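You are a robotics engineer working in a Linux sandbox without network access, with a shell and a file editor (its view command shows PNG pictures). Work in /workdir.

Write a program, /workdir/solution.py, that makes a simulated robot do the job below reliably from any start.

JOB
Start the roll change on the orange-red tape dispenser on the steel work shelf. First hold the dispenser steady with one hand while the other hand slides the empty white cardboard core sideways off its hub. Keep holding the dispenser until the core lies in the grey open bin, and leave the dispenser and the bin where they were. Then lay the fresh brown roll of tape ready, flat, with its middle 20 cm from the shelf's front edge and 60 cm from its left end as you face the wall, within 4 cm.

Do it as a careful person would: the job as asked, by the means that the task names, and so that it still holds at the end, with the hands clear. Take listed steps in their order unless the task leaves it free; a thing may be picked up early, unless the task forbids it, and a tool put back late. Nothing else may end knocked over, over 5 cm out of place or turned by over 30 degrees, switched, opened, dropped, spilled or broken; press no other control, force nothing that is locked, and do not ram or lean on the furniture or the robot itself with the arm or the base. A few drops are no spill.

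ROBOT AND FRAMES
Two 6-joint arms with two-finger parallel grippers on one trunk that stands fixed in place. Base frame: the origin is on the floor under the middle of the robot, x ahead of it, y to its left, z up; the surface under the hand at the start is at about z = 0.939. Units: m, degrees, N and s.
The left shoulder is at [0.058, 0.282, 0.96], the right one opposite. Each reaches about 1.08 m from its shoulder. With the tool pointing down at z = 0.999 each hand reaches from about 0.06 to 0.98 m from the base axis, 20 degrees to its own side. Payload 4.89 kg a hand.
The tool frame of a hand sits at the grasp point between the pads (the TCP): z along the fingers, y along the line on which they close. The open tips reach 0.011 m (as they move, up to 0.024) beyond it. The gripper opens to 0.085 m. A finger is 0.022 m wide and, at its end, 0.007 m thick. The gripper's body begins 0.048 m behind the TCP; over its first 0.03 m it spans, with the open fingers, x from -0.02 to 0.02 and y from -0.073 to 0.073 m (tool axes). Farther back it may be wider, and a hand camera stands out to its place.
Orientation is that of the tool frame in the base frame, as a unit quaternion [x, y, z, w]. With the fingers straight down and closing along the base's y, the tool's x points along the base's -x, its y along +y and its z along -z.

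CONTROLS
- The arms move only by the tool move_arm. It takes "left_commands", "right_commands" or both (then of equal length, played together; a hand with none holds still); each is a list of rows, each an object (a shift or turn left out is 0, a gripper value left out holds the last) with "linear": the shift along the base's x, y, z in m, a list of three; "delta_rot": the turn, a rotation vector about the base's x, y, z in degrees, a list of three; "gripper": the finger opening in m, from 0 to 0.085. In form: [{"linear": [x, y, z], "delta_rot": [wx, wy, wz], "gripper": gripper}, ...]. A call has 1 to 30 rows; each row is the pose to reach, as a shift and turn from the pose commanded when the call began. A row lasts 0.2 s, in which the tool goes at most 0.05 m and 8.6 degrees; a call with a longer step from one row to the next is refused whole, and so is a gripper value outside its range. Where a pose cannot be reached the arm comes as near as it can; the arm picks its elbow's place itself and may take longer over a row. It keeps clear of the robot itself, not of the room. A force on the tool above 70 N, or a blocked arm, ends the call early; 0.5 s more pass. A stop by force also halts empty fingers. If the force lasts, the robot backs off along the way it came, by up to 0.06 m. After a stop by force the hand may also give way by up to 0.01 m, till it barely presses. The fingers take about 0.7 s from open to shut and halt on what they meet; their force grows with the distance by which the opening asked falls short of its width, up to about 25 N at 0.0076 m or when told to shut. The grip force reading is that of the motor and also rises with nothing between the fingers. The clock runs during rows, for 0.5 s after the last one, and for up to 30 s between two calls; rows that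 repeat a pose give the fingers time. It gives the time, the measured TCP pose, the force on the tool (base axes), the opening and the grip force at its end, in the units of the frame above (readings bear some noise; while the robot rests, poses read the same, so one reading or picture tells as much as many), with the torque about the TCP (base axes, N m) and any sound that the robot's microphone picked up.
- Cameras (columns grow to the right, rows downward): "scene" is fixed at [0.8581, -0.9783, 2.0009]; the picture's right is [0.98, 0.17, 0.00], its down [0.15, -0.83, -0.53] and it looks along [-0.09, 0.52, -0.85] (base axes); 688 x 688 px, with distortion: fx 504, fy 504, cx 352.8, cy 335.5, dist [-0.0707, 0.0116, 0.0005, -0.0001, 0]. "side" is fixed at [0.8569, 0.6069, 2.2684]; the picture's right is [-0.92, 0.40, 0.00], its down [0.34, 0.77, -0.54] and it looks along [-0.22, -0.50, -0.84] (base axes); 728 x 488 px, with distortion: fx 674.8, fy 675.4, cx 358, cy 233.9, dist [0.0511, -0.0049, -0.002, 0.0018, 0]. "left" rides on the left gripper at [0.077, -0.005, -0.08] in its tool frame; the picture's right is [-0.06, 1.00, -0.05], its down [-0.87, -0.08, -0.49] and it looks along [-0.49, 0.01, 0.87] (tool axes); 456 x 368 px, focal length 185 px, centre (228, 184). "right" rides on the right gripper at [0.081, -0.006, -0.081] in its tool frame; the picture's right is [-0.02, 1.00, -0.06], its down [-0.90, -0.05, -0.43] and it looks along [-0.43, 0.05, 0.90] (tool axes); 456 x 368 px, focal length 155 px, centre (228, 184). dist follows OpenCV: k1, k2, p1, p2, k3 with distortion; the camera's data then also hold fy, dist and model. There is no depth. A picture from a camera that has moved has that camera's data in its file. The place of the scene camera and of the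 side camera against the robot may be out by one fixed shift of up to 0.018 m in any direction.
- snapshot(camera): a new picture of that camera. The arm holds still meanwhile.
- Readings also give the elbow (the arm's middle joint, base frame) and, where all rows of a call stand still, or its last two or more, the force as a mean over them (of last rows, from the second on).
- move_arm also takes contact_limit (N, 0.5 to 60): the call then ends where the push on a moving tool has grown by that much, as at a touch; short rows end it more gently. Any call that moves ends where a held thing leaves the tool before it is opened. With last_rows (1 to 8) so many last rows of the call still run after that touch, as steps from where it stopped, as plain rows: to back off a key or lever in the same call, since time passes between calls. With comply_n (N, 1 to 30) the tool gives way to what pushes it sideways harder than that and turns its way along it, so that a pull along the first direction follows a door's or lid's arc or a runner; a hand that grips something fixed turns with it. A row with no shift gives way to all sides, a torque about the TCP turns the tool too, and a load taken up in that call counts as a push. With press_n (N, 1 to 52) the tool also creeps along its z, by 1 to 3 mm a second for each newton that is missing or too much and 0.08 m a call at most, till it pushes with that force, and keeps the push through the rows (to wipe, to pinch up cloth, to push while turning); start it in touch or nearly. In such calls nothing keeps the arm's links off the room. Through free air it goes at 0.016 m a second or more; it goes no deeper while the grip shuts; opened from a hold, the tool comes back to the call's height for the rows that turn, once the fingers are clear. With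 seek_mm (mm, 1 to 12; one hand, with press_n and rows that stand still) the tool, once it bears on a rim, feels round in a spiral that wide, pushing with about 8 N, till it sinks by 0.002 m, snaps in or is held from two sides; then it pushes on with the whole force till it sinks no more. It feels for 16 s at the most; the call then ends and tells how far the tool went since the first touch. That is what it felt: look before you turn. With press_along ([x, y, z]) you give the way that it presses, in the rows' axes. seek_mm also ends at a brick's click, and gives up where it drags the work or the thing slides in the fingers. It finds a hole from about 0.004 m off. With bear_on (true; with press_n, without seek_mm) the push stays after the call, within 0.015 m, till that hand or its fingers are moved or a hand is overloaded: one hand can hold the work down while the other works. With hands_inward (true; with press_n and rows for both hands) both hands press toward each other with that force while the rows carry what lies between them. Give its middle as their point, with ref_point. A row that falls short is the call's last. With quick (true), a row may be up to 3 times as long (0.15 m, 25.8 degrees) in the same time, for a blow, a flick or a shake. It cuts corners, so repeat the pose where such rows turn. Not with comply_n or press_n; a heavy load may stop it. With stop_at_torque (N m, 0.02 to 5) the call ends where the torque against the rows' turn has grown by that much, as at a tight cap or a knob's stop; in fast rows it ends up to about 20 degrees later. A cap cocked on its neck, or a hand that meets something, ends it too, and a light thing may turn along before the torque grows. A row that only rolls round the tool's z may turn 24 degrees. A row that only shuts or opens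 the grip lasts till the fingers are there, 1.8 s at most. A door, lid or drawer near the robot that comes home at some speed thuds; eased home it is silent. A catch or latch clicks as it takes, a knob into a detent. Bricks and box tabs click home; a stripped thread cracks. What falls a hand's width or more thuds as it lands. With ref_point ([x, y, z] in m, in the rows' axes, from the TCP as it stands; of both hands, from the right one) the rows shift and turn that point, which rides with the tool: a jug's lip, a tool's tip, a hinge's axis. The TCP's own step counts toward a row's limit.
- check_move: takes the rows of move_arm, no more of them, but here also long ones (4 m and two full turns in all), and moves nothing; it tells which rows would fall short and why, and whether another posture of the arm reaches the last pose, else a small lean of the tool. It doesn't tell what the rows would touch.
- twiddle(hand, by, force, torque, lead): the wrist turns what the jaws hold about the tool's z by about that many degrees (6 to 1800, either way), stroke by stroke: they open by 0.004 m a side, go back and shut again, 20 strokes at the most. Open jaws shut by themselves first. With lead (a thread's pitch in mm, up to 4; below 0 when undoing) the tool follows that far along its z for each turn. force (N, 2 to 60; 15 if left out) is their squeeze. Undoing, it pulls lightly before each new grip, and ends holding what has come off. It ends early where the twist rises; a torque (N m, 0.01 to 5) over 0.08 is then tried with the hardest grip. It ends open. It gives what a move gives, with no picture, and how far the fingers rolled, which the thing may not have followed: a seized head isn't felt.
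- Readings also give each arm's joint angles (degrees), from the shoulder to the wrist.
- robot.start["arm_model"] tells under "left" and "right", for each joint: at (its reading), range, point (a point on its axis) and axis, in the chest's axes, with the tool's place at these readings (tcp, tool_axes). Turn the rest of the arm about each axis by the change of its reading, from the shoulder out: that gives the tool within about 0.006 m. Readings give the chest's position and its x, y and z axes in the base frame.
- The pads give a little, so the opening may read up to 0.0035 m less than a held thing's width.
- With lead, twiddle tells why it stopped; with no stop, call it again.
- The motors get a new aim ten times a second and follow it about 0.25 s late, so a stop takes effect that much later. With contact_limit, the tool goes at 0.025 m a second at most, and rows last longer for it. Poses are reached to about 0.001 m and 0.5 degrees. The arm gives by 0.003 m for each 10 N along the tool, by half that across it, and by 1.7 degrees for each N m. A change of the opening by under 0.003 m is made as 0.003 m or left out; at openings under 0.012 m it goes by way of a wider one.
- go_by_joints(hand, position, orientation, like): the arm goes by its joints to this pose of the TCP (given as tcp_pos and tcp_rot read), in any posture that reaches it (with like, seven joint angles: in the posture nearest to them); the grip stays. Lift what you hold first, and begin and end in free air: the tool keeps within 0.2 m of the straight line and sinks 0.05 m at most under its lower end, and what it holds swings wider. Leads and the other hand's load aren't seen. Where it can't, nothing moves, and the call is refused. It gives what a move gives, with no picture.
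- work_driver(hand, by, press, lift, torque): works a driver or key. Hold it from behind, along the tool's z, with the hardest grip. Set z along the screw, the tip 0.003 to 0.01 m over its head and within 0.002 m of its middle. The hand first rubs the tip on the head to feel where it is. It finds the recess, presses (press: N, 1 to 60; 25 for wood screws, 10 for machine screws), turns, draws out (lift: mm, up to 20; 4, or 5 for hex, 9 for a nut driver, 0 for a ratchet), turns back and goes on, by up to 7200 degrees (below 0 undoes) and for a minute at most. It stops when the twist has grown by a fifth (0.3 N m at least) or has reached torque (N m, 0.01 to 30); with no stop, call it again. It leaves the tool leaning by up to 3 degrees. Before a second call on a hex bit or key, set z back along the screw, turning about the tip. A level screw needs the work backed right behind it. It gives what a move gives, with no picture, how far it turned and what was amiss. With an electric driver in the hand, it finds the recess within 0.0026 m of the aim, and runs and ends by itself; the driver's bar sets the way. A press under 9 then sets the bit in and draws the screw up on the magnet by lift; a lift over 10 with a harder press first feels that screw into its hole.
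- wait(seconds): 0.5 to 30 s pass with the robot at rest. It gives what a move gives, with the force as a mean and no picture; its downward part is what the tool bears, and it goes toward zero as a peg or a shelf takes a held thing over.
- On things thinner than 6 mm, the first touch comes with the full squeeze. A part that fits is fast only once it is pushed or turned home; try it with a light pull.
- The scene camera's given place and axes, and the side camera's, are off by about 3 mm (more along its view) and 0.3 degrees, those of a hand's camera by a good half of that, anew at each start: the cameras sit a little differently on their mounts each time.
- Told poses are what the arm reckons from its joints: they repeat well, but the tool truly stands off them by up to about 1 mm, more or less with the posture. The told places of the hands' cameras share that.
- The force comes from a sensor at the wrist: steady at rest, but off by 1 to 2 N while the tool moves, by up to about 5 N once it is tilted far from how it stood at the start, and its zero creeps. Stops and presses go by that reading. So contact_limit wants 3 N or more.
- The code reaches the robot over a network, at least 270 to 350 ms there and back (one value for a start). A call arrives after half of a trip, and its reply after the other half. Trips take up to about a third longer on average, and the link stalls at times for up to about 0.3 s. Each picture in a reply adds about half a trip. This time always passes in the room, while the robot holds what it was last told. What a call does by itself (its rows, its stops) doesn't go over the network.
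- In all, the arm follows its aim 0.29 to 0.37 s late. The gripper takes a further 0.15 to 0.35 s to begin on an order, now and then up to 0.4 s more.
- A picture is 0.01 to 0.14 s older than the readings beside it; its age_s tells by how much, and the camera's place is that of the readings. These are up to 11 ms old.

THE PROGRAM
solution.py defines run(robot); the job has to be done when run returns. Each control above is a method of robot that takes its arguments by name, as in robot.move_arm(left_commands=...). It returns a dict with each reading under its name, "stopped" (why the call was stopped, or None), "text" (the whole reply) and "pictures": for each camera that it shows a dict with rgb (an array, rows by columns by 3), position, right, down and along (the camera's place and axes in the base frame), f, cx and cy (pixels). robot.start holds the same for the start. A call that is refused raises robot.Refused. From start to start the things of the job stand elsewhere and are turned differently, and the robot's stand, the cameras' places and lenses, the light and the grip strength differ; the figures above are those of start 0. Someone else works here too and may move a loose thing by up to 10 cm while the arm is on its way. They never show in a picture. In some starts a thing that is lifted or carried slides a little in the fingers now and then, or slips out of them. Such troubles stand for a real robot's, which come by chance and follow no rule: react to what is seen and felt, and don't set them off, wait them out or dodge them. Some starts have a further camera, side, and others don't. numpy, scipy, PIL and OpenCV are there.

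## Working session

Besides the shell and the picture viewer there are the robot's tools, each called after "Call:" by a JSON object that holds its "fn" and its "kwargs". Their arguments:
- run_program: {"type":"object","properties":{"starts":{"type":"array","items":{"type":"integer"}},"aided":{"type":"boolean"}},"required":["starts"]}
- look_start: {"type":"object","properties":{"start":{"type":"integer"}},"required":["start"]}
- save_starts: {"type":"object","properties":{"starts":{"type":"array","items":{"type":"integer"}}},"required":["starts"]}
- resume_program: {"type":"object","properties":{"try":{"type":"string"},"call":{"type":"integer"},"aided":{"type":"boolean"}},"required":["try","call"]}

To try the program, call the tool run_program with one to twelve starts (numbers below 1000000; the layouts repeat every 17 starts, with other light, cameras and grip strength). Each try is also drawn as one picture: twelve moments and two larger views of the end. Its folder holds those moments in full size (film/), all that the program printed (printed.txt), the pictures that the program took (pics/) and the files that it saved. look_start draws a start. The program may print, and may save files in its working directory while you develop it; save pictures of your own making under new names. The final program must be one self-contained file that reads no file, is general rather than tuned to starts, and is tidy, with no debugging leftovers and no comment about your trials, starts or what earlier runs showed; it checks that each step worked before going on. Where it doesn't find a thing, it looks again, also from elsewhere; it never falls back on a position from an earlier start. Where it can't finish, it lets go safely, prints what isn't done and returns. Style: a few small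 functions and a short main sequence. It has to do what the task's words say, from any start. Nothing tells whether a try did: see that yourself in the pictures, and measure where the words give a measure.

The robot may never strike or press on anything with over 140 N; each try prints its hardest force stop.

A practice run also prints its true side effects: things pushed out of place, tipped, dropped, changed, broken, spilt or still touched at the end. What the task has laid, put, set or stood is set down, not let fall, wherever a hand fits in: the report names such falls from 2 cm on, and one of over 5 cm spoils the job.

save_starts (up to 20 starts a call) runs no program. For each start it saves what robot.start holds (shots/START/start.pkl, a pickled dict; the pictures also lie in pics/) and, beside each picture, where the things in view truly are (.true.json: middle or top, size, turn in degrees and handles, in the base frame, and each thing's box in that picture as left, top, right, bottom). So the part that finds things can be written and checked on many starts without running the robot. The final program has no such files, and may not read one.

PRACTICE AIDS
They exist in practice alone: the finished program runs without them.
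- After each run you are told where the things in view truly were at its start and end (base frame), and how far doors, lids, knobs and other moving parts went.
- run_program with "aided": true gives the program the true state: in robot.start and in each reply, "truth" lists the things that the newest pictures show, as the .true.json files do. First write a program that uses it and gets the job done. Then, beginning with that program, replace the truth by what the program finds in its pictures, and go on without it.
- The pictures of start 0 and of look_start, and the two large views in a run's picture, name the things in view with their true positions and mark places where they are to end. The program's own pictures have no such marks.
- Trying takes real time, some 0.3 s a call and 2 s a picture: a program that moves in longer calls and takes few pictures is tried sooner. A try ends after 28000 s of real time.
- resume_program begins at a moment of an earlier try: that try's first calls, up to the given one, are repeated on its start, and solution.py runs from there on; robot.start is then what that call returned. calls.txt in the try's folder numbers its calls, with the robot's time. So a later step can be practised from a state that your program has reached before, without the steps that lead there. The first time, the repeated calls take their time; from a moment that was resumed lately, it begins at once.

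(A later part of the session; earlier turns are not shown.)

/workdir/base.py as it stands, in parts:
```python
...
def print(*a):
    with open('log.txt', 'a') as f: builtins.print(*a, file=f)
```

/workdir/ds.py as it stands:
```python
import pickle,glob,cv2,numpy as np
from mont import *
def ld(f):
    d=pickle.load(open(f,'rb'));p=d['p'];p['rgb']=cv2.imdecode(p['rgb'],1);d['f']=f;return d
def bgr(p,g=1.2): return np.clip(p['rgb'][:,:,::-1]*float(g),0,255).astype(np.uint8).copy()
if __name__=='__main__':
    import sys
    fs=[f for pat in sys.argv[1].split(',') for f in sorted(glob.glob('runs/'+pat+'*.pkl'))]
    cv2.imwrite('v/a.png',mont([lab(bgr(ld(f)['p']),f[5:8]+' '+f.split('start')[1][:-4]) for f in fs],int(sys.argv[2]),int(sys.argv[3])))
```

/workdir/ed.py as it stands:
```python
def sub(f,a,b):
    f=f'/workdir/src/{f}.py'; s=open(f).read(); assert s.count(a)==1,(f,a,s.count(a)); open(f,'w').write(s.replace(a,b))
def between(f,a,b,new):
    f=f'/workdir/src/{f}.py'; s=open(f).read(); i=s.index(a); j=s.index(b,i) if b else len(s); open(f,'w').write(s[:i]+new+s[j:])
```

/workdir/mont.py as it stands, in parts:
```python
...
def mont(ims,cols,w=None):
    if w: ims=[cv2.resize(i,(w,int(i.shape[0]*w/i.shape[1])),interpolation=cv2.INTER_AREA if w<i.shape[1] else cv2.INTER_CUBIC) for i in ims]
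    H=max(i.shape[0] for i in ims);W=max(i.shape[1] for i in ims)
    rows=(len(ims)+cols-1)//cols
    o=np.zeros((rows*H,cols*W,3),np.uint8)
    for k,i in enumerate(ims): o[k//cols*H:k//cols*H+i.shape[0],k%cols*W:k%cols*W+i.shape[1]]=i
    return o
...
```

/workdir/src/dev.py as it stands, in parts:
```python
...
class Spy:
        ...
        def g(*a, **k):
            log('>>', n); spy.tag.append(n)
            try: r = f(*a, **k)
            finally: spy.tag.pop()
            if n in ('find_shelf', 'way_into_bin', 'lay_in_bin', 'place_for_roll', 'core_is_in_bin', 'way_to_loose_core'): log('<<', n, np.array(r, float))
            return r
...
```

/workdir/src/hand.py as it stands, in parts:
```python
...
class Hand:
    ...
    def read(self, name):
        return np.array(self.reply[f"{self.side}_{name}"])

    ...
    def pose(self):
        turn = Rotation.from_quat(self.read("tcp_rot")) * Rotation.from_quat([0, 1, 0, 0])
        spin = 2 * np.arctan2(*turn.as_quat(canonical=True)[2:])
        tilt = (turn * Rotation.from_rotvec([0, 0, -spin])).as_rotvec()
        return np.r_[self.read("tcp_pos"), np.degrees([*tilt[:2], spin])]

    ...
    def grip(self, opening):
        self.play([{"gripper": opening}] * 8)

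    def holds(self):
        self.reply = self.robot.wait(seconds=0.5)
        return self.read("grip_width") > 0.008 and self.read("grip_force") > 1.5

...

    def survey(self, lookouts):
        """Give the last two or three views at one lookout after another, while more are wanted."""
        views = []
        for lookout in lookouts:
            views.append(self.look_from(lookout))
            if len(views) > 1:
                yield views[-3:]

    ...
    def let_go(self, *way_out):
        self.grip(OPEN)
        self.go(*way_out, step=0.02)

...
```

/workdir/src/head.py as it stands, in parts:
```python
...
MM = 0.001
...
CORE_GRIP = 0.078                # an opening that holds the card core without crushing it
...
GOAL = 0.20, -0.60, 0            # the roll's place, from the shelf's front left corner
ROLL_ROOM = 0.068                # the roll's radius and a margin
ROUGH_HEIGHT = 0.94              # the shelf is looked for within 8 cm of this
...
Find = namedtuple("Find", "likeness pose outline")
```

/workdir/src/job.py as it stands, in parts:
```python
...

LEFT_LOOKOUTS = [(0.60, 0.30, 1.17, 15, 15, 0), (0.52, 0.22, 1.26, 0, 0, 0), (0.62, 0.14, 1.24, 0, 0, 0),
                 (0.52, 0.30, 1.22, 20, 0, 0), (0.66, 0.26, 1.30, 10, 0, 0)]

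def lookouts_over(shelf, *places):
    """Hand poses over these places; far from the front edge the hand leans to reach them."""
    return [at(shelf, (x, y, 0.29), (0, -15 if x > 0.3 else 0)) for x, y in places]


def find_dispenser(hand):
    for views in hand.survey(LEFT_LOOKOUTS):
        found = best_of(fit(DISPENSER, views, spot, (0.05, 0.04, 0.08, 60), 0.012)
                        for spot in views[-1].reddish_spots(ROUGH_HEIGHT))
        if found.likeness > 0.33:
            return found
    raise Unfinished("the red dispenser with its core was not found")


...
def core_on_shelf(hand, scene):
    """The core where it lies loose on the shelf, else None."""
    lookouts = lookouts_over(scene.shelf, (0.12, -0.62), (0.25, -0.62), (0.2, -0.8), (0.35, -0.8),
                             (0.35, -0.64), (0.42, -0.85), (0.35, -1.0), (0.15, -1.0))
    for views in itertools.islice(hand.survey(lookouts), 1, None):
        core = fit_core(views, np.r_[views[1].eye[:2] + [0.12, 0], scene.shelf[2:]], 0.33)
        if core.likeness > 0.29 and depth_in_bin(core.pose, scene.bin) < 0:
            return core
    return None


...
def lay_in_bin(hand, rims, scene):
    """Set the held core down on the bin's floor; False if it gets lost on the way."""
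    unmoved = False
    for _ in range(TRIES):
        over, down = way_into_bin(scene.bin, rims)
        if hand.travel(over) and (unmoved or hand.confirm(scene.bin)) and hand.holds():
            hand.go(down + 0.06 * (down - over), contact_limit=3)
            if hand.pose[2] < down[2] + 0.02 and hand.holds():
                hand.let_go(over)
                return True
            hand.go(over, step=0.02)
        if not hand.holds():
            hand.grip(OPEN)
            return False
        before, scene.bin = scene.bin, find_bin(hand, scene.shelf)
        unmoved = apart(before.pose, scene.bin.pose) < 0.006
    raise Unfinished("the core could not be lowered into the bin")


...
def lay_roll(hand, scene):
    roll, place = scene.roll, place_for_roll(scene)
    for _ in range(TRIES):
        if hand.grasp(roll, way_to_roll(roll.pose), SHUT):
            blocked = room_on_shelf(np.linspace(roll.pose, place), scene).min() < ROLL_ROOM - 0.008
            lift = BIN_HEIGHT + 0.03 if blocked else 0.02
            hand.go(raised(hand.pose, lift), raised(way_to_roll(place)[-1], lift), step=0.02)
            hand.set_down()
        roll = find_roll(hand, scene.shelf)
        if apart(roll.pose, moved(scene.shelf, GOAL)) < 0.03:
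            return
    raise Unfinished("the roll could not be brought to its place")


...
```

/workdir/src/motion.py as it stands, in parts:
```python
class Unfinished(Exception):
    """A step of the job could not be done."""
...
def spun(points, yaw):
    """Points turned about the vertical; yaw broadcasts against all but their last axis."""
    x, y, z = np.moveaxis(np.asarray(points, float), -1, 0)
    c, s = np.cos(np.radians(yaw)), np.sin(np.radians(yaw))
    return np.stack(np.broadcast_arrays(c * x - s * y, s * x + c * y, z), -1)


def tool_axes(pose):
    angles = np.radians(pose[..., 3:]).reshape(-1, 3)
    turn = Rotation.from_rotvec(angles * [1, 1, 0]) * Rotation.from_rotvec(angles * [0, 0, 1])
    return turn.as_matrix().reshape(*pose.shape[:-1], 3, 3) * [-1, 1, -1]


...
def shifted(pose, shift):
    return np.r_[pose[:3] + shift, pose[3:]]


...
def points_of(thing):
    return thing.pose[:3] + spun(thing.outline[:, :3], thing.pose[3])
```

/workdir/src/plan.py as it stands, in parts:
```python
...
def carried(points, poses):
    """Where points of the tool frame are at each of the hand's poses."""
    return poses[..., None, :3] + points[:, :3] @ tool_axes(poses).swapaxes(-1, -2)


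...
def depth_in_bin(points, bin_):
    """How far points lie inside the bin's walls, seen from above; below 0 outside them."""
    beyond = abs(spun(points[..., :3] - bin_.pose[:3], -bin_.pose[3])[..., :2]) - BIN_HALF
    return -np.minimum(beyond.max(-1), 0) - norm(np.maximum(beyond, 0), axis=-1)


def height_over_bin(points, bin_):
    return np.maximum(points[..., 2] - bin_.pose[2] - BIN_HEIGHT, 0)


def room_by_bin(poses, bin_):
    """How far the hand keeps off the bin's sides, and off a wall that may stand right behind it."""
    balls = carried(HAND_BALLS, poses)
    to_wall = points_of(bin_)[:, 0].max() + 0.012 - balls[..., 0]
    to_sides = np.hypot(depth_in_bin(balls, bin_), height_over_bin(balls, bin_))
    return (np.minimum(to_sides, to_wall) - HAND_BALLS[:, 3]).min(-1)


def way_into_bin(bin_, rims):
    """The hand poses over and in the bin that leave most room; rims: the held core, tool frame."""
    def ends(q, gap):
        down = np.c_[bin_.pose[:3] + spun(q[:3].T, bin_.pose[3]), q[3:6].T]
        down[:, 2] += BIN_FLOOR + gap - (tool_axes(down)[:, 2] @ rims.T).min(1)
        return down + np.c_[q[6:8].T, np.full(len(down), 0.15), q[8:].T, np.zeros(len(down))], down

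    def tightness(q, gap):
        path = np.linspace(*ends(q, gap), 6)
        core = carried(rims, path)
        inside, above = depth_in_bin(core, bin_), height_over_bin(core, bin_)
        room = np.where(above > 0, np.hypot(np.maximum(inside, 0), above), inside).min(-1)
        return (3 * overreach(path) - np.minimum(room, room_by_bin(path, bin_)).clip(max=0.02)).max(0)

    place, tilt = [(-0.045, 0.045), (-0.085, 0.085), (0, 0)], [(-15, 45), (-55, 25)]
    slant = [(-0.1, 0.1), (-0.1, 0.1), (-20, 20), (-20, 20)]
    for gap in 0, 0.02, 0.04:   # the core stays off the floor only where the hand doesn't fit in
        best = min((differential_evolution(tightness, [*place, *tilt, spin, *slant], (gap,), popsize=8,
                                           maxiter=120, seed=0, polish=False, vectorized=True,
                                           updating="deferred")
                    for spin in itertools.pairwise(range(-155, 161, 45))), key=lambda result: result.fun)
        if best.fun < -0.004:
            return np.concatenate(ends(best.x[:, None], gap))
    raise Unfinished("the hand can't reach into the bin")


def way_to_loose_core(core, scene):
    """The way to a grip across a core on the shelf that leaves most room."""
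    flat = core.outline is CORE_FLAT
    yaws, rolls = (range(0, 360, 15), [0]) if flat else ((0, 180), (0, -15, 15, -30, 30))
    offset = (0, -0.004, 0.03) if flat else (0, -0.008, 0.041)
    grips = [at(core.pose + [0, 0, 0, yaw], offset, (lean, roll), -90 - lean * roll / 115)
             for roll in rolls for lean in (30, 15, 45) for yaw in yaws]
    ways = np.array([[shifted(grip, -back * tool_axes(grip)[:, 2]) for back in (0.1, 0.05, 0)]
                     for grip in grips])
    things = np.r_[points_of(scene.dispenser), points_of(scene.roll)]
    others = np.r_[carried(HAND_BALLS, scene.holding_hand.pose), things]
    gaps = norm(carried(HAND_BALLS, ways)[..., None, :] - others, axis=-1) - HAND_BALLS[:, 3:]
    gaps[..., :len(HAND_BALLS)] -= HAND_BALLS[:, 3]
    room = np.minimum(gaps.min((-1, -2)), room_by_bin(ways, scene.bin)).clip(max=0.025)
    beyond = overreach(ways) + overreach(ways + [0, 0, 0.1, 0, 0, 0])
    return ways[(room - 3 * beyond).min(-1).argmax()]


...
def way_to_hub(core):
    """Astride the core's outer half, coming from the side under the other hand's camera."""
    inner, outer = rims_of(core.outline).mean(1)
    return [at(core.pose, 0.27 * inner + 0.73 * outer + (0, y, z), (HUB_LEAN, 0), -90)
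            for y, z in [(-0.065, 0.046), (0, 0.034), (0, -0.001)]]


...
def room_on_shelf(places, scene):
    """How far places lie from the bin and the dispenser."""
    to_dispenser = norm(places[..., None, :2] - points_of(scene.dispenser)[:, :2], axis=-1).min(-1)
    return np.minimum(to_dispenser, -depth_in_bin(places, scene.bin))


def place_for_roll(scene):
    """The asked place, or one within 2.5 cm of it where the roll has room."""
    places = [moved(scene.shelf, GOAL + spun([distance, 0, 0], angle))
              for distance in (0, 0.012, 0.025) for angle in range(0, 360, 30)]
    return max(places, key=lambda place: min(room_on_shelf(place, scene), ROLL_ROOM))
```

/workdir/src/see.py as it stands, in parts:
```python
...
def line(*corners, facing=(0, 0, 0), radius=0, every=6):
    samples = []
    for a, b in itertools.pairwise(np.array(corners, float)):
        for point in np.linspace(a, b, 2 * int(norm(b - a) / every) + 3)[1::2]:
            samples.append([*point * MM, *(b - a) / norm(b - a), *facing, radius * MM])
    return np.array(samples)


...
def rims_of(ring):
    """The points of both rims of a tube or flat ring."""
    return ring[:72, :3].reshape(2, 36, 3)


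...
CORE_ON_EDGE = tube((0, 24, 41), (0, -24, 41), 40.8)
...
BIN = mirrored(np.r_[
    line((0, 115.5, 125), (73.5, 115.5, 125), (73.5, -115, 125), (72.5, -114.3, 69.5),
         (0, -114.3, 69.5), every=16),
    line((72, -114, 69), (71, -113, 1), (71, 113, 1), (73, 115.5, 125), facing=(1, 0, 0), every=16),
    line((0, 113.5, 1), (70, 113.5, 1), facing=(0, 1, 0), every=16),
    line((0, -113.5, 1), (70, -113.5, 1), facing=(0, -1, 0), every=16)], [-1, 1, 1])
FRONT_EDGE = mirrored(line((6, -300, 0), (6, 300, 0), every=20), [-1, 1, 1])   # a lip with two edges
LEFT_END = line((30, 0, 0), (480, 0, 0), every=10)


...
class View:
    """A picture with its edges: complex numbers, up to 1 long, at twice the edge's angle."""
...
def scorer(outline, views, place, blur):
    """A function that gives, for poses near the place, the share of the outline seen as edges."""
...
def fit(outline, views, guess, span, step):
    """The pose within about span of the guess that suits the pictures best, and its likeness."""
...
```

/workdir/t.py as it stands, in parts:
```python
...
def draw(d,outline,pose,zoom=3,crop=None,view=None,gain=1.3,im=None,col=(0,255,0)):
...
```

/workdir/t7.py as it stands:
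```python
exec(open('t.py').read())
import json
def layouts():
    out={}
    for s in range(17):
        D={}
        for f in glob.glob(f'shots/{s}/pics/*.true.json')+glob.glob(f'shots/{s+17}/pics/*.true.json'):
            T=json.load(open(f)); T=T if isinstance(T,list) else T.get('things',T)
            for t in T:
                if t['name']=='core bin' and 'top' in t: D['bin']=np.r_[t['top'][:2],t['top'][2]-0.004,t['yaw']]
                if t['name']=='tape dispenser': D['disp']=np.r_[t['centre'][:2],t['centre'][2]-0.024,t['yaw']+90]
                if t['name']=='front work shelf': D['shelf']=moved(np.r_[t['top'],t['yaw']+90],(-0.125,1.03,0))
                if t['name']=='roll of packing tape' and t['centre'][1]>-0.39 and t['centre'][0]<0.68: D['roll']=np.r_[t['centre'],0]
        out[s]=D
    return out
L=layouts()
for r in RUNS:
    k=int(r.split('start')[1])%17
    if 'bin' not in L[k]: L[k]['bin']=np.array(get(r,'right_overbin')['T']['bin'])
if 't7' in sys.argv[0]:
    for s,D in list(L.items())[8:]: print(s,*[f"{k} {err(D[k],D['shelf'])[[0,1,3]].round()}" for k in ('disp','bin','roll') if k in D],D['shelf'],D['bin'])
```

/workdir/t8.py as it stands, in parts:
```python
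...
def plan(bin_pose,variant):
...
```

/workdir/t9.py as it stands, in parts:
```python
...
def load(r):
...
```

View /workdir/v/a.png

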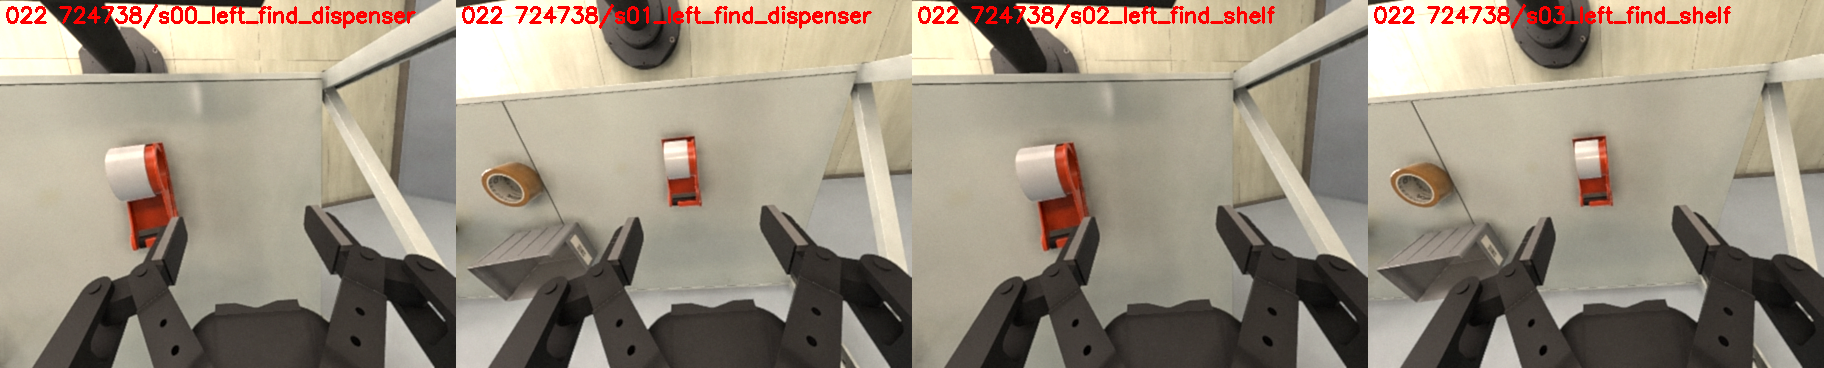

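```bash
cd /workdir && cat > t18.py <<'E'
exec(open('t.py').read())
from multiprocessing import Pool
import json
G={0:(0.604,0.046),1:(0.613,0.077),2:(0.607,0.014),3:(0.613,0.120),4:(0.616,-0.015),5:(0.605,0.024),6:(0.627,0.005),7:(0.611,0.013),8:(0.615,0.050),9:(0.599,0.005),10:(0.582,-0.004),11:(0.604,-0.034),12:(0.605,-0.008),13:(0.600,0.036),14:(0.609,-0.037),15:(0.607,0.016),16:(0.605,-0.104)}
H=[.939,.939,.949,.932,.933,.936,.949,.945,.948,.944,.932,.937,.946,.936,.94,.938,.939]
def pic(f):
    p=json.load(open(f[:-4]+'.json')); p['rgb']=cv2.imread(f)[:,:,::-1]; return p
def lefts(r): return [f for f in sorted(glob.glob(r+'/pics/*_left.png')) if '/000_' not in f]
RS={}
for r in sorted(glob.glob('runs/01[2-9]_*')+glob.glob('runs/02[01]_*')): RS[int(r.split('start')[1])]=r
def prep(s):
    vs=[View(pic(f)) for f in lefts(RS[s])[:2]]
    front=fit(FRONT_EDGE,vs,np.r_[.4,.15,H[s%17],0],(.2,0,0,15),.006)
    along=spun([0,1,0],front.pose[3]); T=shifted(front.pose,((np.r_[G[s%17],0]-front.pose[:3])@along+.6)*along)
    return vs,front,T
if 't18' in sys.argv[0]:
    def job(s):
        vs,front,T=prep(s)
        T=fit(LEFT_END,vs,T,(0,.004,0,0),.005).pose
        # vertical lines near the corner
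        X,Y=np.meshgrid(np.arange(-40,81,2),np.arange(-60,81,2),indexing='ij')
        P=np.c_[T[:3]+spun(np.c_[X.ravel(),Y.ravel(),0*X.ravel()]*MM,T[3]),np.full(X.size,T[3])]
        o=line((0,0,10),(0,0,120))
        return [scorer(o,[v],T[:3],0)(P).reshape(X.shape) for v in vs]
    with Pool(2) as p: A=np.array(p.map(job,RS))
    print(len(RS)); M=A.mean(0)
    im=np.hstack([M[0],M[1],M.min(0)]); cv2.imwrite('v/b.png',cv2.resize(np.uint8(im.clip(0,1)*255),None,fx=5,fy=5,interpolation=0))
    m=M.mean(0)
    for i,j in zip(*np.where((m==maximum_filter(m,3))&(m>.3))): print(i*2-40,j*2-60,M[:,i,j],A[:,:,i,j].mean(1).min())
    ims=[]
    for s in list(RS)[::5]:
        vs,front,T=prep(s)
        for k in 0,1: ims.append(draw(dict(p=pic(lefts(RS[s])[k])),np.r_[line((0,0,0),(0,0,100),every=20),line((0,0,0),(60,0,0),every=20)],T,zoom=3,crop=(330,330),view=vs[k],gain=1.1))
    cv2.imwrite('v/a.png',mont(ims[:12],6,280))
E
python t18.py
```

```text
49
-8 10 [0.41 0.2 ] 0.006548333173208097
-6 6 [0.41 0.24] 0.007584017850758611
24 50 [0.46 0.15] 0.094080701796186
26 44 [0.47 0.19] 0.08040633617833058
28 6 [0.59 0.28] 0.11692694535671755
28 38 [0.47 0.17] 0.02582777671661816
```

View /workdir/v/a.png

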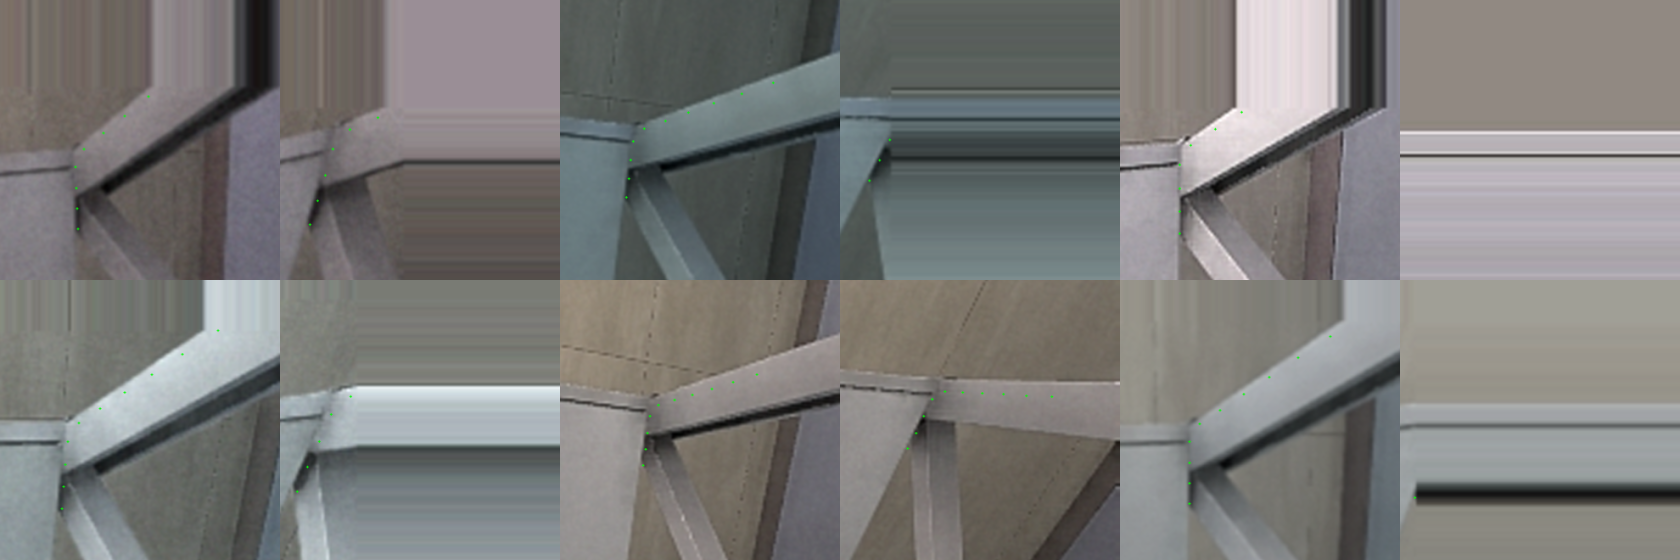

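```bash
cd /workdir && python - <<'E'
from ed import *
sub('see','''LEFT_END = line((30, 0, 0), (480, 0, 0), every=10)
''','''LEFT_END = np.r_[line((30, 0, 0), (480, 0, 0), every=10),
                 line((-7, 6, 10), (-7, 6, 130), every=12), line((28, 6, 10), (28, 6, 130), every=12)]  # post
''')
between('job','LEFT_LOOKOUTS =','\n\ndef lookouts_over','''DISPENSER_LOOKOUTS = [(0.60, 0.30, 1.17, 15, 15, 0), (0.52, 0.22, 1.26, 0, 0, 0),
                      (0.62, 0.14, 1.24, 0, 0, 0), (0.52, 0.30, 1.22, 20, 0, 0),
                      (0.66, 0.26, 1.30, 10, 0, 0)]
CORNER_LOOKOUTS = [(0.60, 0.30, 1.27, 15, 12, 0), (0.58, 0.22, 1.17, 24, 12, 0),
                   (0.60, 0.30, 1.17, 18, 15, 0), (0.54, 0.26, 1.23, 25, 5, 0),
                   (0.62, 0.28, 1.15, 25, 18, 0)]
''')
sub('job','''def find_dispenser(hand):
    for views in hand.survey(LEFT_LOOKOUTS):''','''def find_dispenser(hand):
    for views in hand.survey(DISPENSER_LOOKOUTS):''')
sub('job','hand.survey(LEFT_LOOKOUTS)','hand.survey(CORNER_LOOKOUTS, least=3)')
sub('job','itertools.islice(hand.survey(lookouts), 1, None)','hand.survey(lookouts, least=3)')
sub('hand','def survey(self, lookouts):','def survey(self, lookouts, least=2):')
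sub('hand','len(views) > 1:','len(views) >= least:')
sub('job','''                hand.let_go(over)
                return True
''','''                hand.let_go(hand.pose + (over - down) / 3)
                hand.grip(CORE_GRIP)   # to feel whether the core has stuck between the open fingers
                if not hand.holds():
                    hand.let_go(over)
                    return True
''')
sub('plan','''    return max(places, key=lambda place: min(room_on_shelf(place, scene), ROLL_ROOM))
''','''    room = room_on_shelf(np.array(places), scene).clip(max=ROLL_RADIUS + 0.015)
    if room.max() < ROLL_RADIUS:
        raise Unfinished("something stands at the roll's place")
    return places[room.argmax()]
''')
sub('head',"ROLL_ROOM = 0.068                # the roll's radius and a margin","ROLL_RADIUS = 0.053")
sub('job','ROLL_ROOM - 0.008','ROLL_RADIUS + 0.007')
E
cat > t19.py <<'E'
import io,contextlib
with contextlib.redirect_stdout(io.StringIO()): exec(open('t7.py').read())
from multiprocessing import Pool
src=open('src/plan.py').read()
a=src.index('def way_into_bin');b=src.index('def way_to_loose')
core=Find(1,np.zeros(4),CORE_ON_EDGE); g=way_to_hub(core)[-1]
rims=np.vstack(rims_of(points_of(core)-g[:3])@tool_axes(g))[::3]
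def job(s):
    out=f'{s:2}'
    for w in 0,.1,.3:
        ns=dict(globals()); exec(src[a:b].replace(".clip(max=0.02)).max(0)",f".clip(max=0.02)).max(0) + {w}*abs(core[-1,:,0,2]-core[-1,:,12,2])").replace('< -0.004','< 0.004'),ns)
        B=Find(1,L[s]['bin'],BIN); over,down=ns['way_into_bin'](B,rims)
        path=np.linspace(over,down,12);c=carried(rims,path);i,h=depth_in_bin(c,B),height_over_bin(c,B)
        room=min(np.where(h>0,np.hypot(np.maximum(i,0),h),i).min(),room_by_bin(path,B).min())
        out+=f' | room {room*1000:4.1f} tip {np.degrees(np.arcsin((c[-1,0,2]-c[-1,12,2])/.048)):4.0f} roll {np.degrees(np.arcsin(tool_axes(down)[2,1])):4.0f}'
    return out
with Pool(2) as p: print(*p.map(job,range(17)),sep='\n')
E
python t19.py
```

```text
 0 | room  9.7 tip  -51 roll  -14 | room  9.6 tip  -49 roll  -17 | room  7.3 tip  -34 roll  -32
 1 | room 14.3 tip  -12 roll   19 | room 14.6 tip  -10 roll   20 | room 12.6 tip   -0 roll  -24
 2 | room 14.4 tip  -16 roll   16 | room 14.5 tip  -11 roll   20 | room 12.8 tip   -1 roll   24
 3 | room 13.7 tip  -21 roll   10 | room 13.4 tip  -11 roll  -19 | room 12.5 tip   -0 roll  -25
 4 | room 15.2 tip  -21 roll   10 | room 14.9 tip  -12 roll   19 | room 11.9 tip   -0 roll  -25
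 5 | room 14.8 tip  -21 roll   10 | room 14.2 tip  -12 roll   19 | room 13.5 tip   -5 roll   23
 6 | room 14.2 tip  -12 roll   19 | room 14.8 tip  -11 roll   20 | room 12.7 tip   -1 roll   24
 7 | room 14.0 tip  -21 roll   10 | room 14.9 tip  -12 roll  -19 | room 11.8 tip   -0 roll   24
 8 | room 14.8 tip  -21 roll   10 | room 13.4 tip  -11 roll   19 | room 12.3 tip   -1 roll   24
 9 | room 12.4 tip   -7 roll   23 | room 12.7 tip   -6 roll   24 | room 12.4 tip   -2 roll   25
10 | room 14.1 tip  -21 roll   10 | room 14.0 tip  -11 roll   20 | room 12.9 tip   -2 roll   24
11 | room 14.6 tip  -21 roll  -11 | room 14.4 tip  -11 roll  -20 | room 13.0 tip   -3 roll  -24
12 | room 14.2 tip  -21 roll   11 | room 14.0 tip  -11 roll   20 | room 12.5 tip    0 roll  -25
13 | room 15.2 tip  -21 roll   11 | room 14.7 tip  -11 roll   20 | room 13.3 tip   -4 roll   23
14 | room 14.9 tip  -21 roll   10 | room 14.8 tip  -11 roll   20 | room 13.0 tip   -3 roll   24
15 | room 14.4 tip  -21 roll   11 | room 14.6 tip  -11 roll   20 | room 12.8 tip   -2 roll   24
16 | room 14.6 tip  -21 roll  -10 | room 14.1 tip  -20 roll  -11 | room 13.7 tip  -15 roll  -16
```

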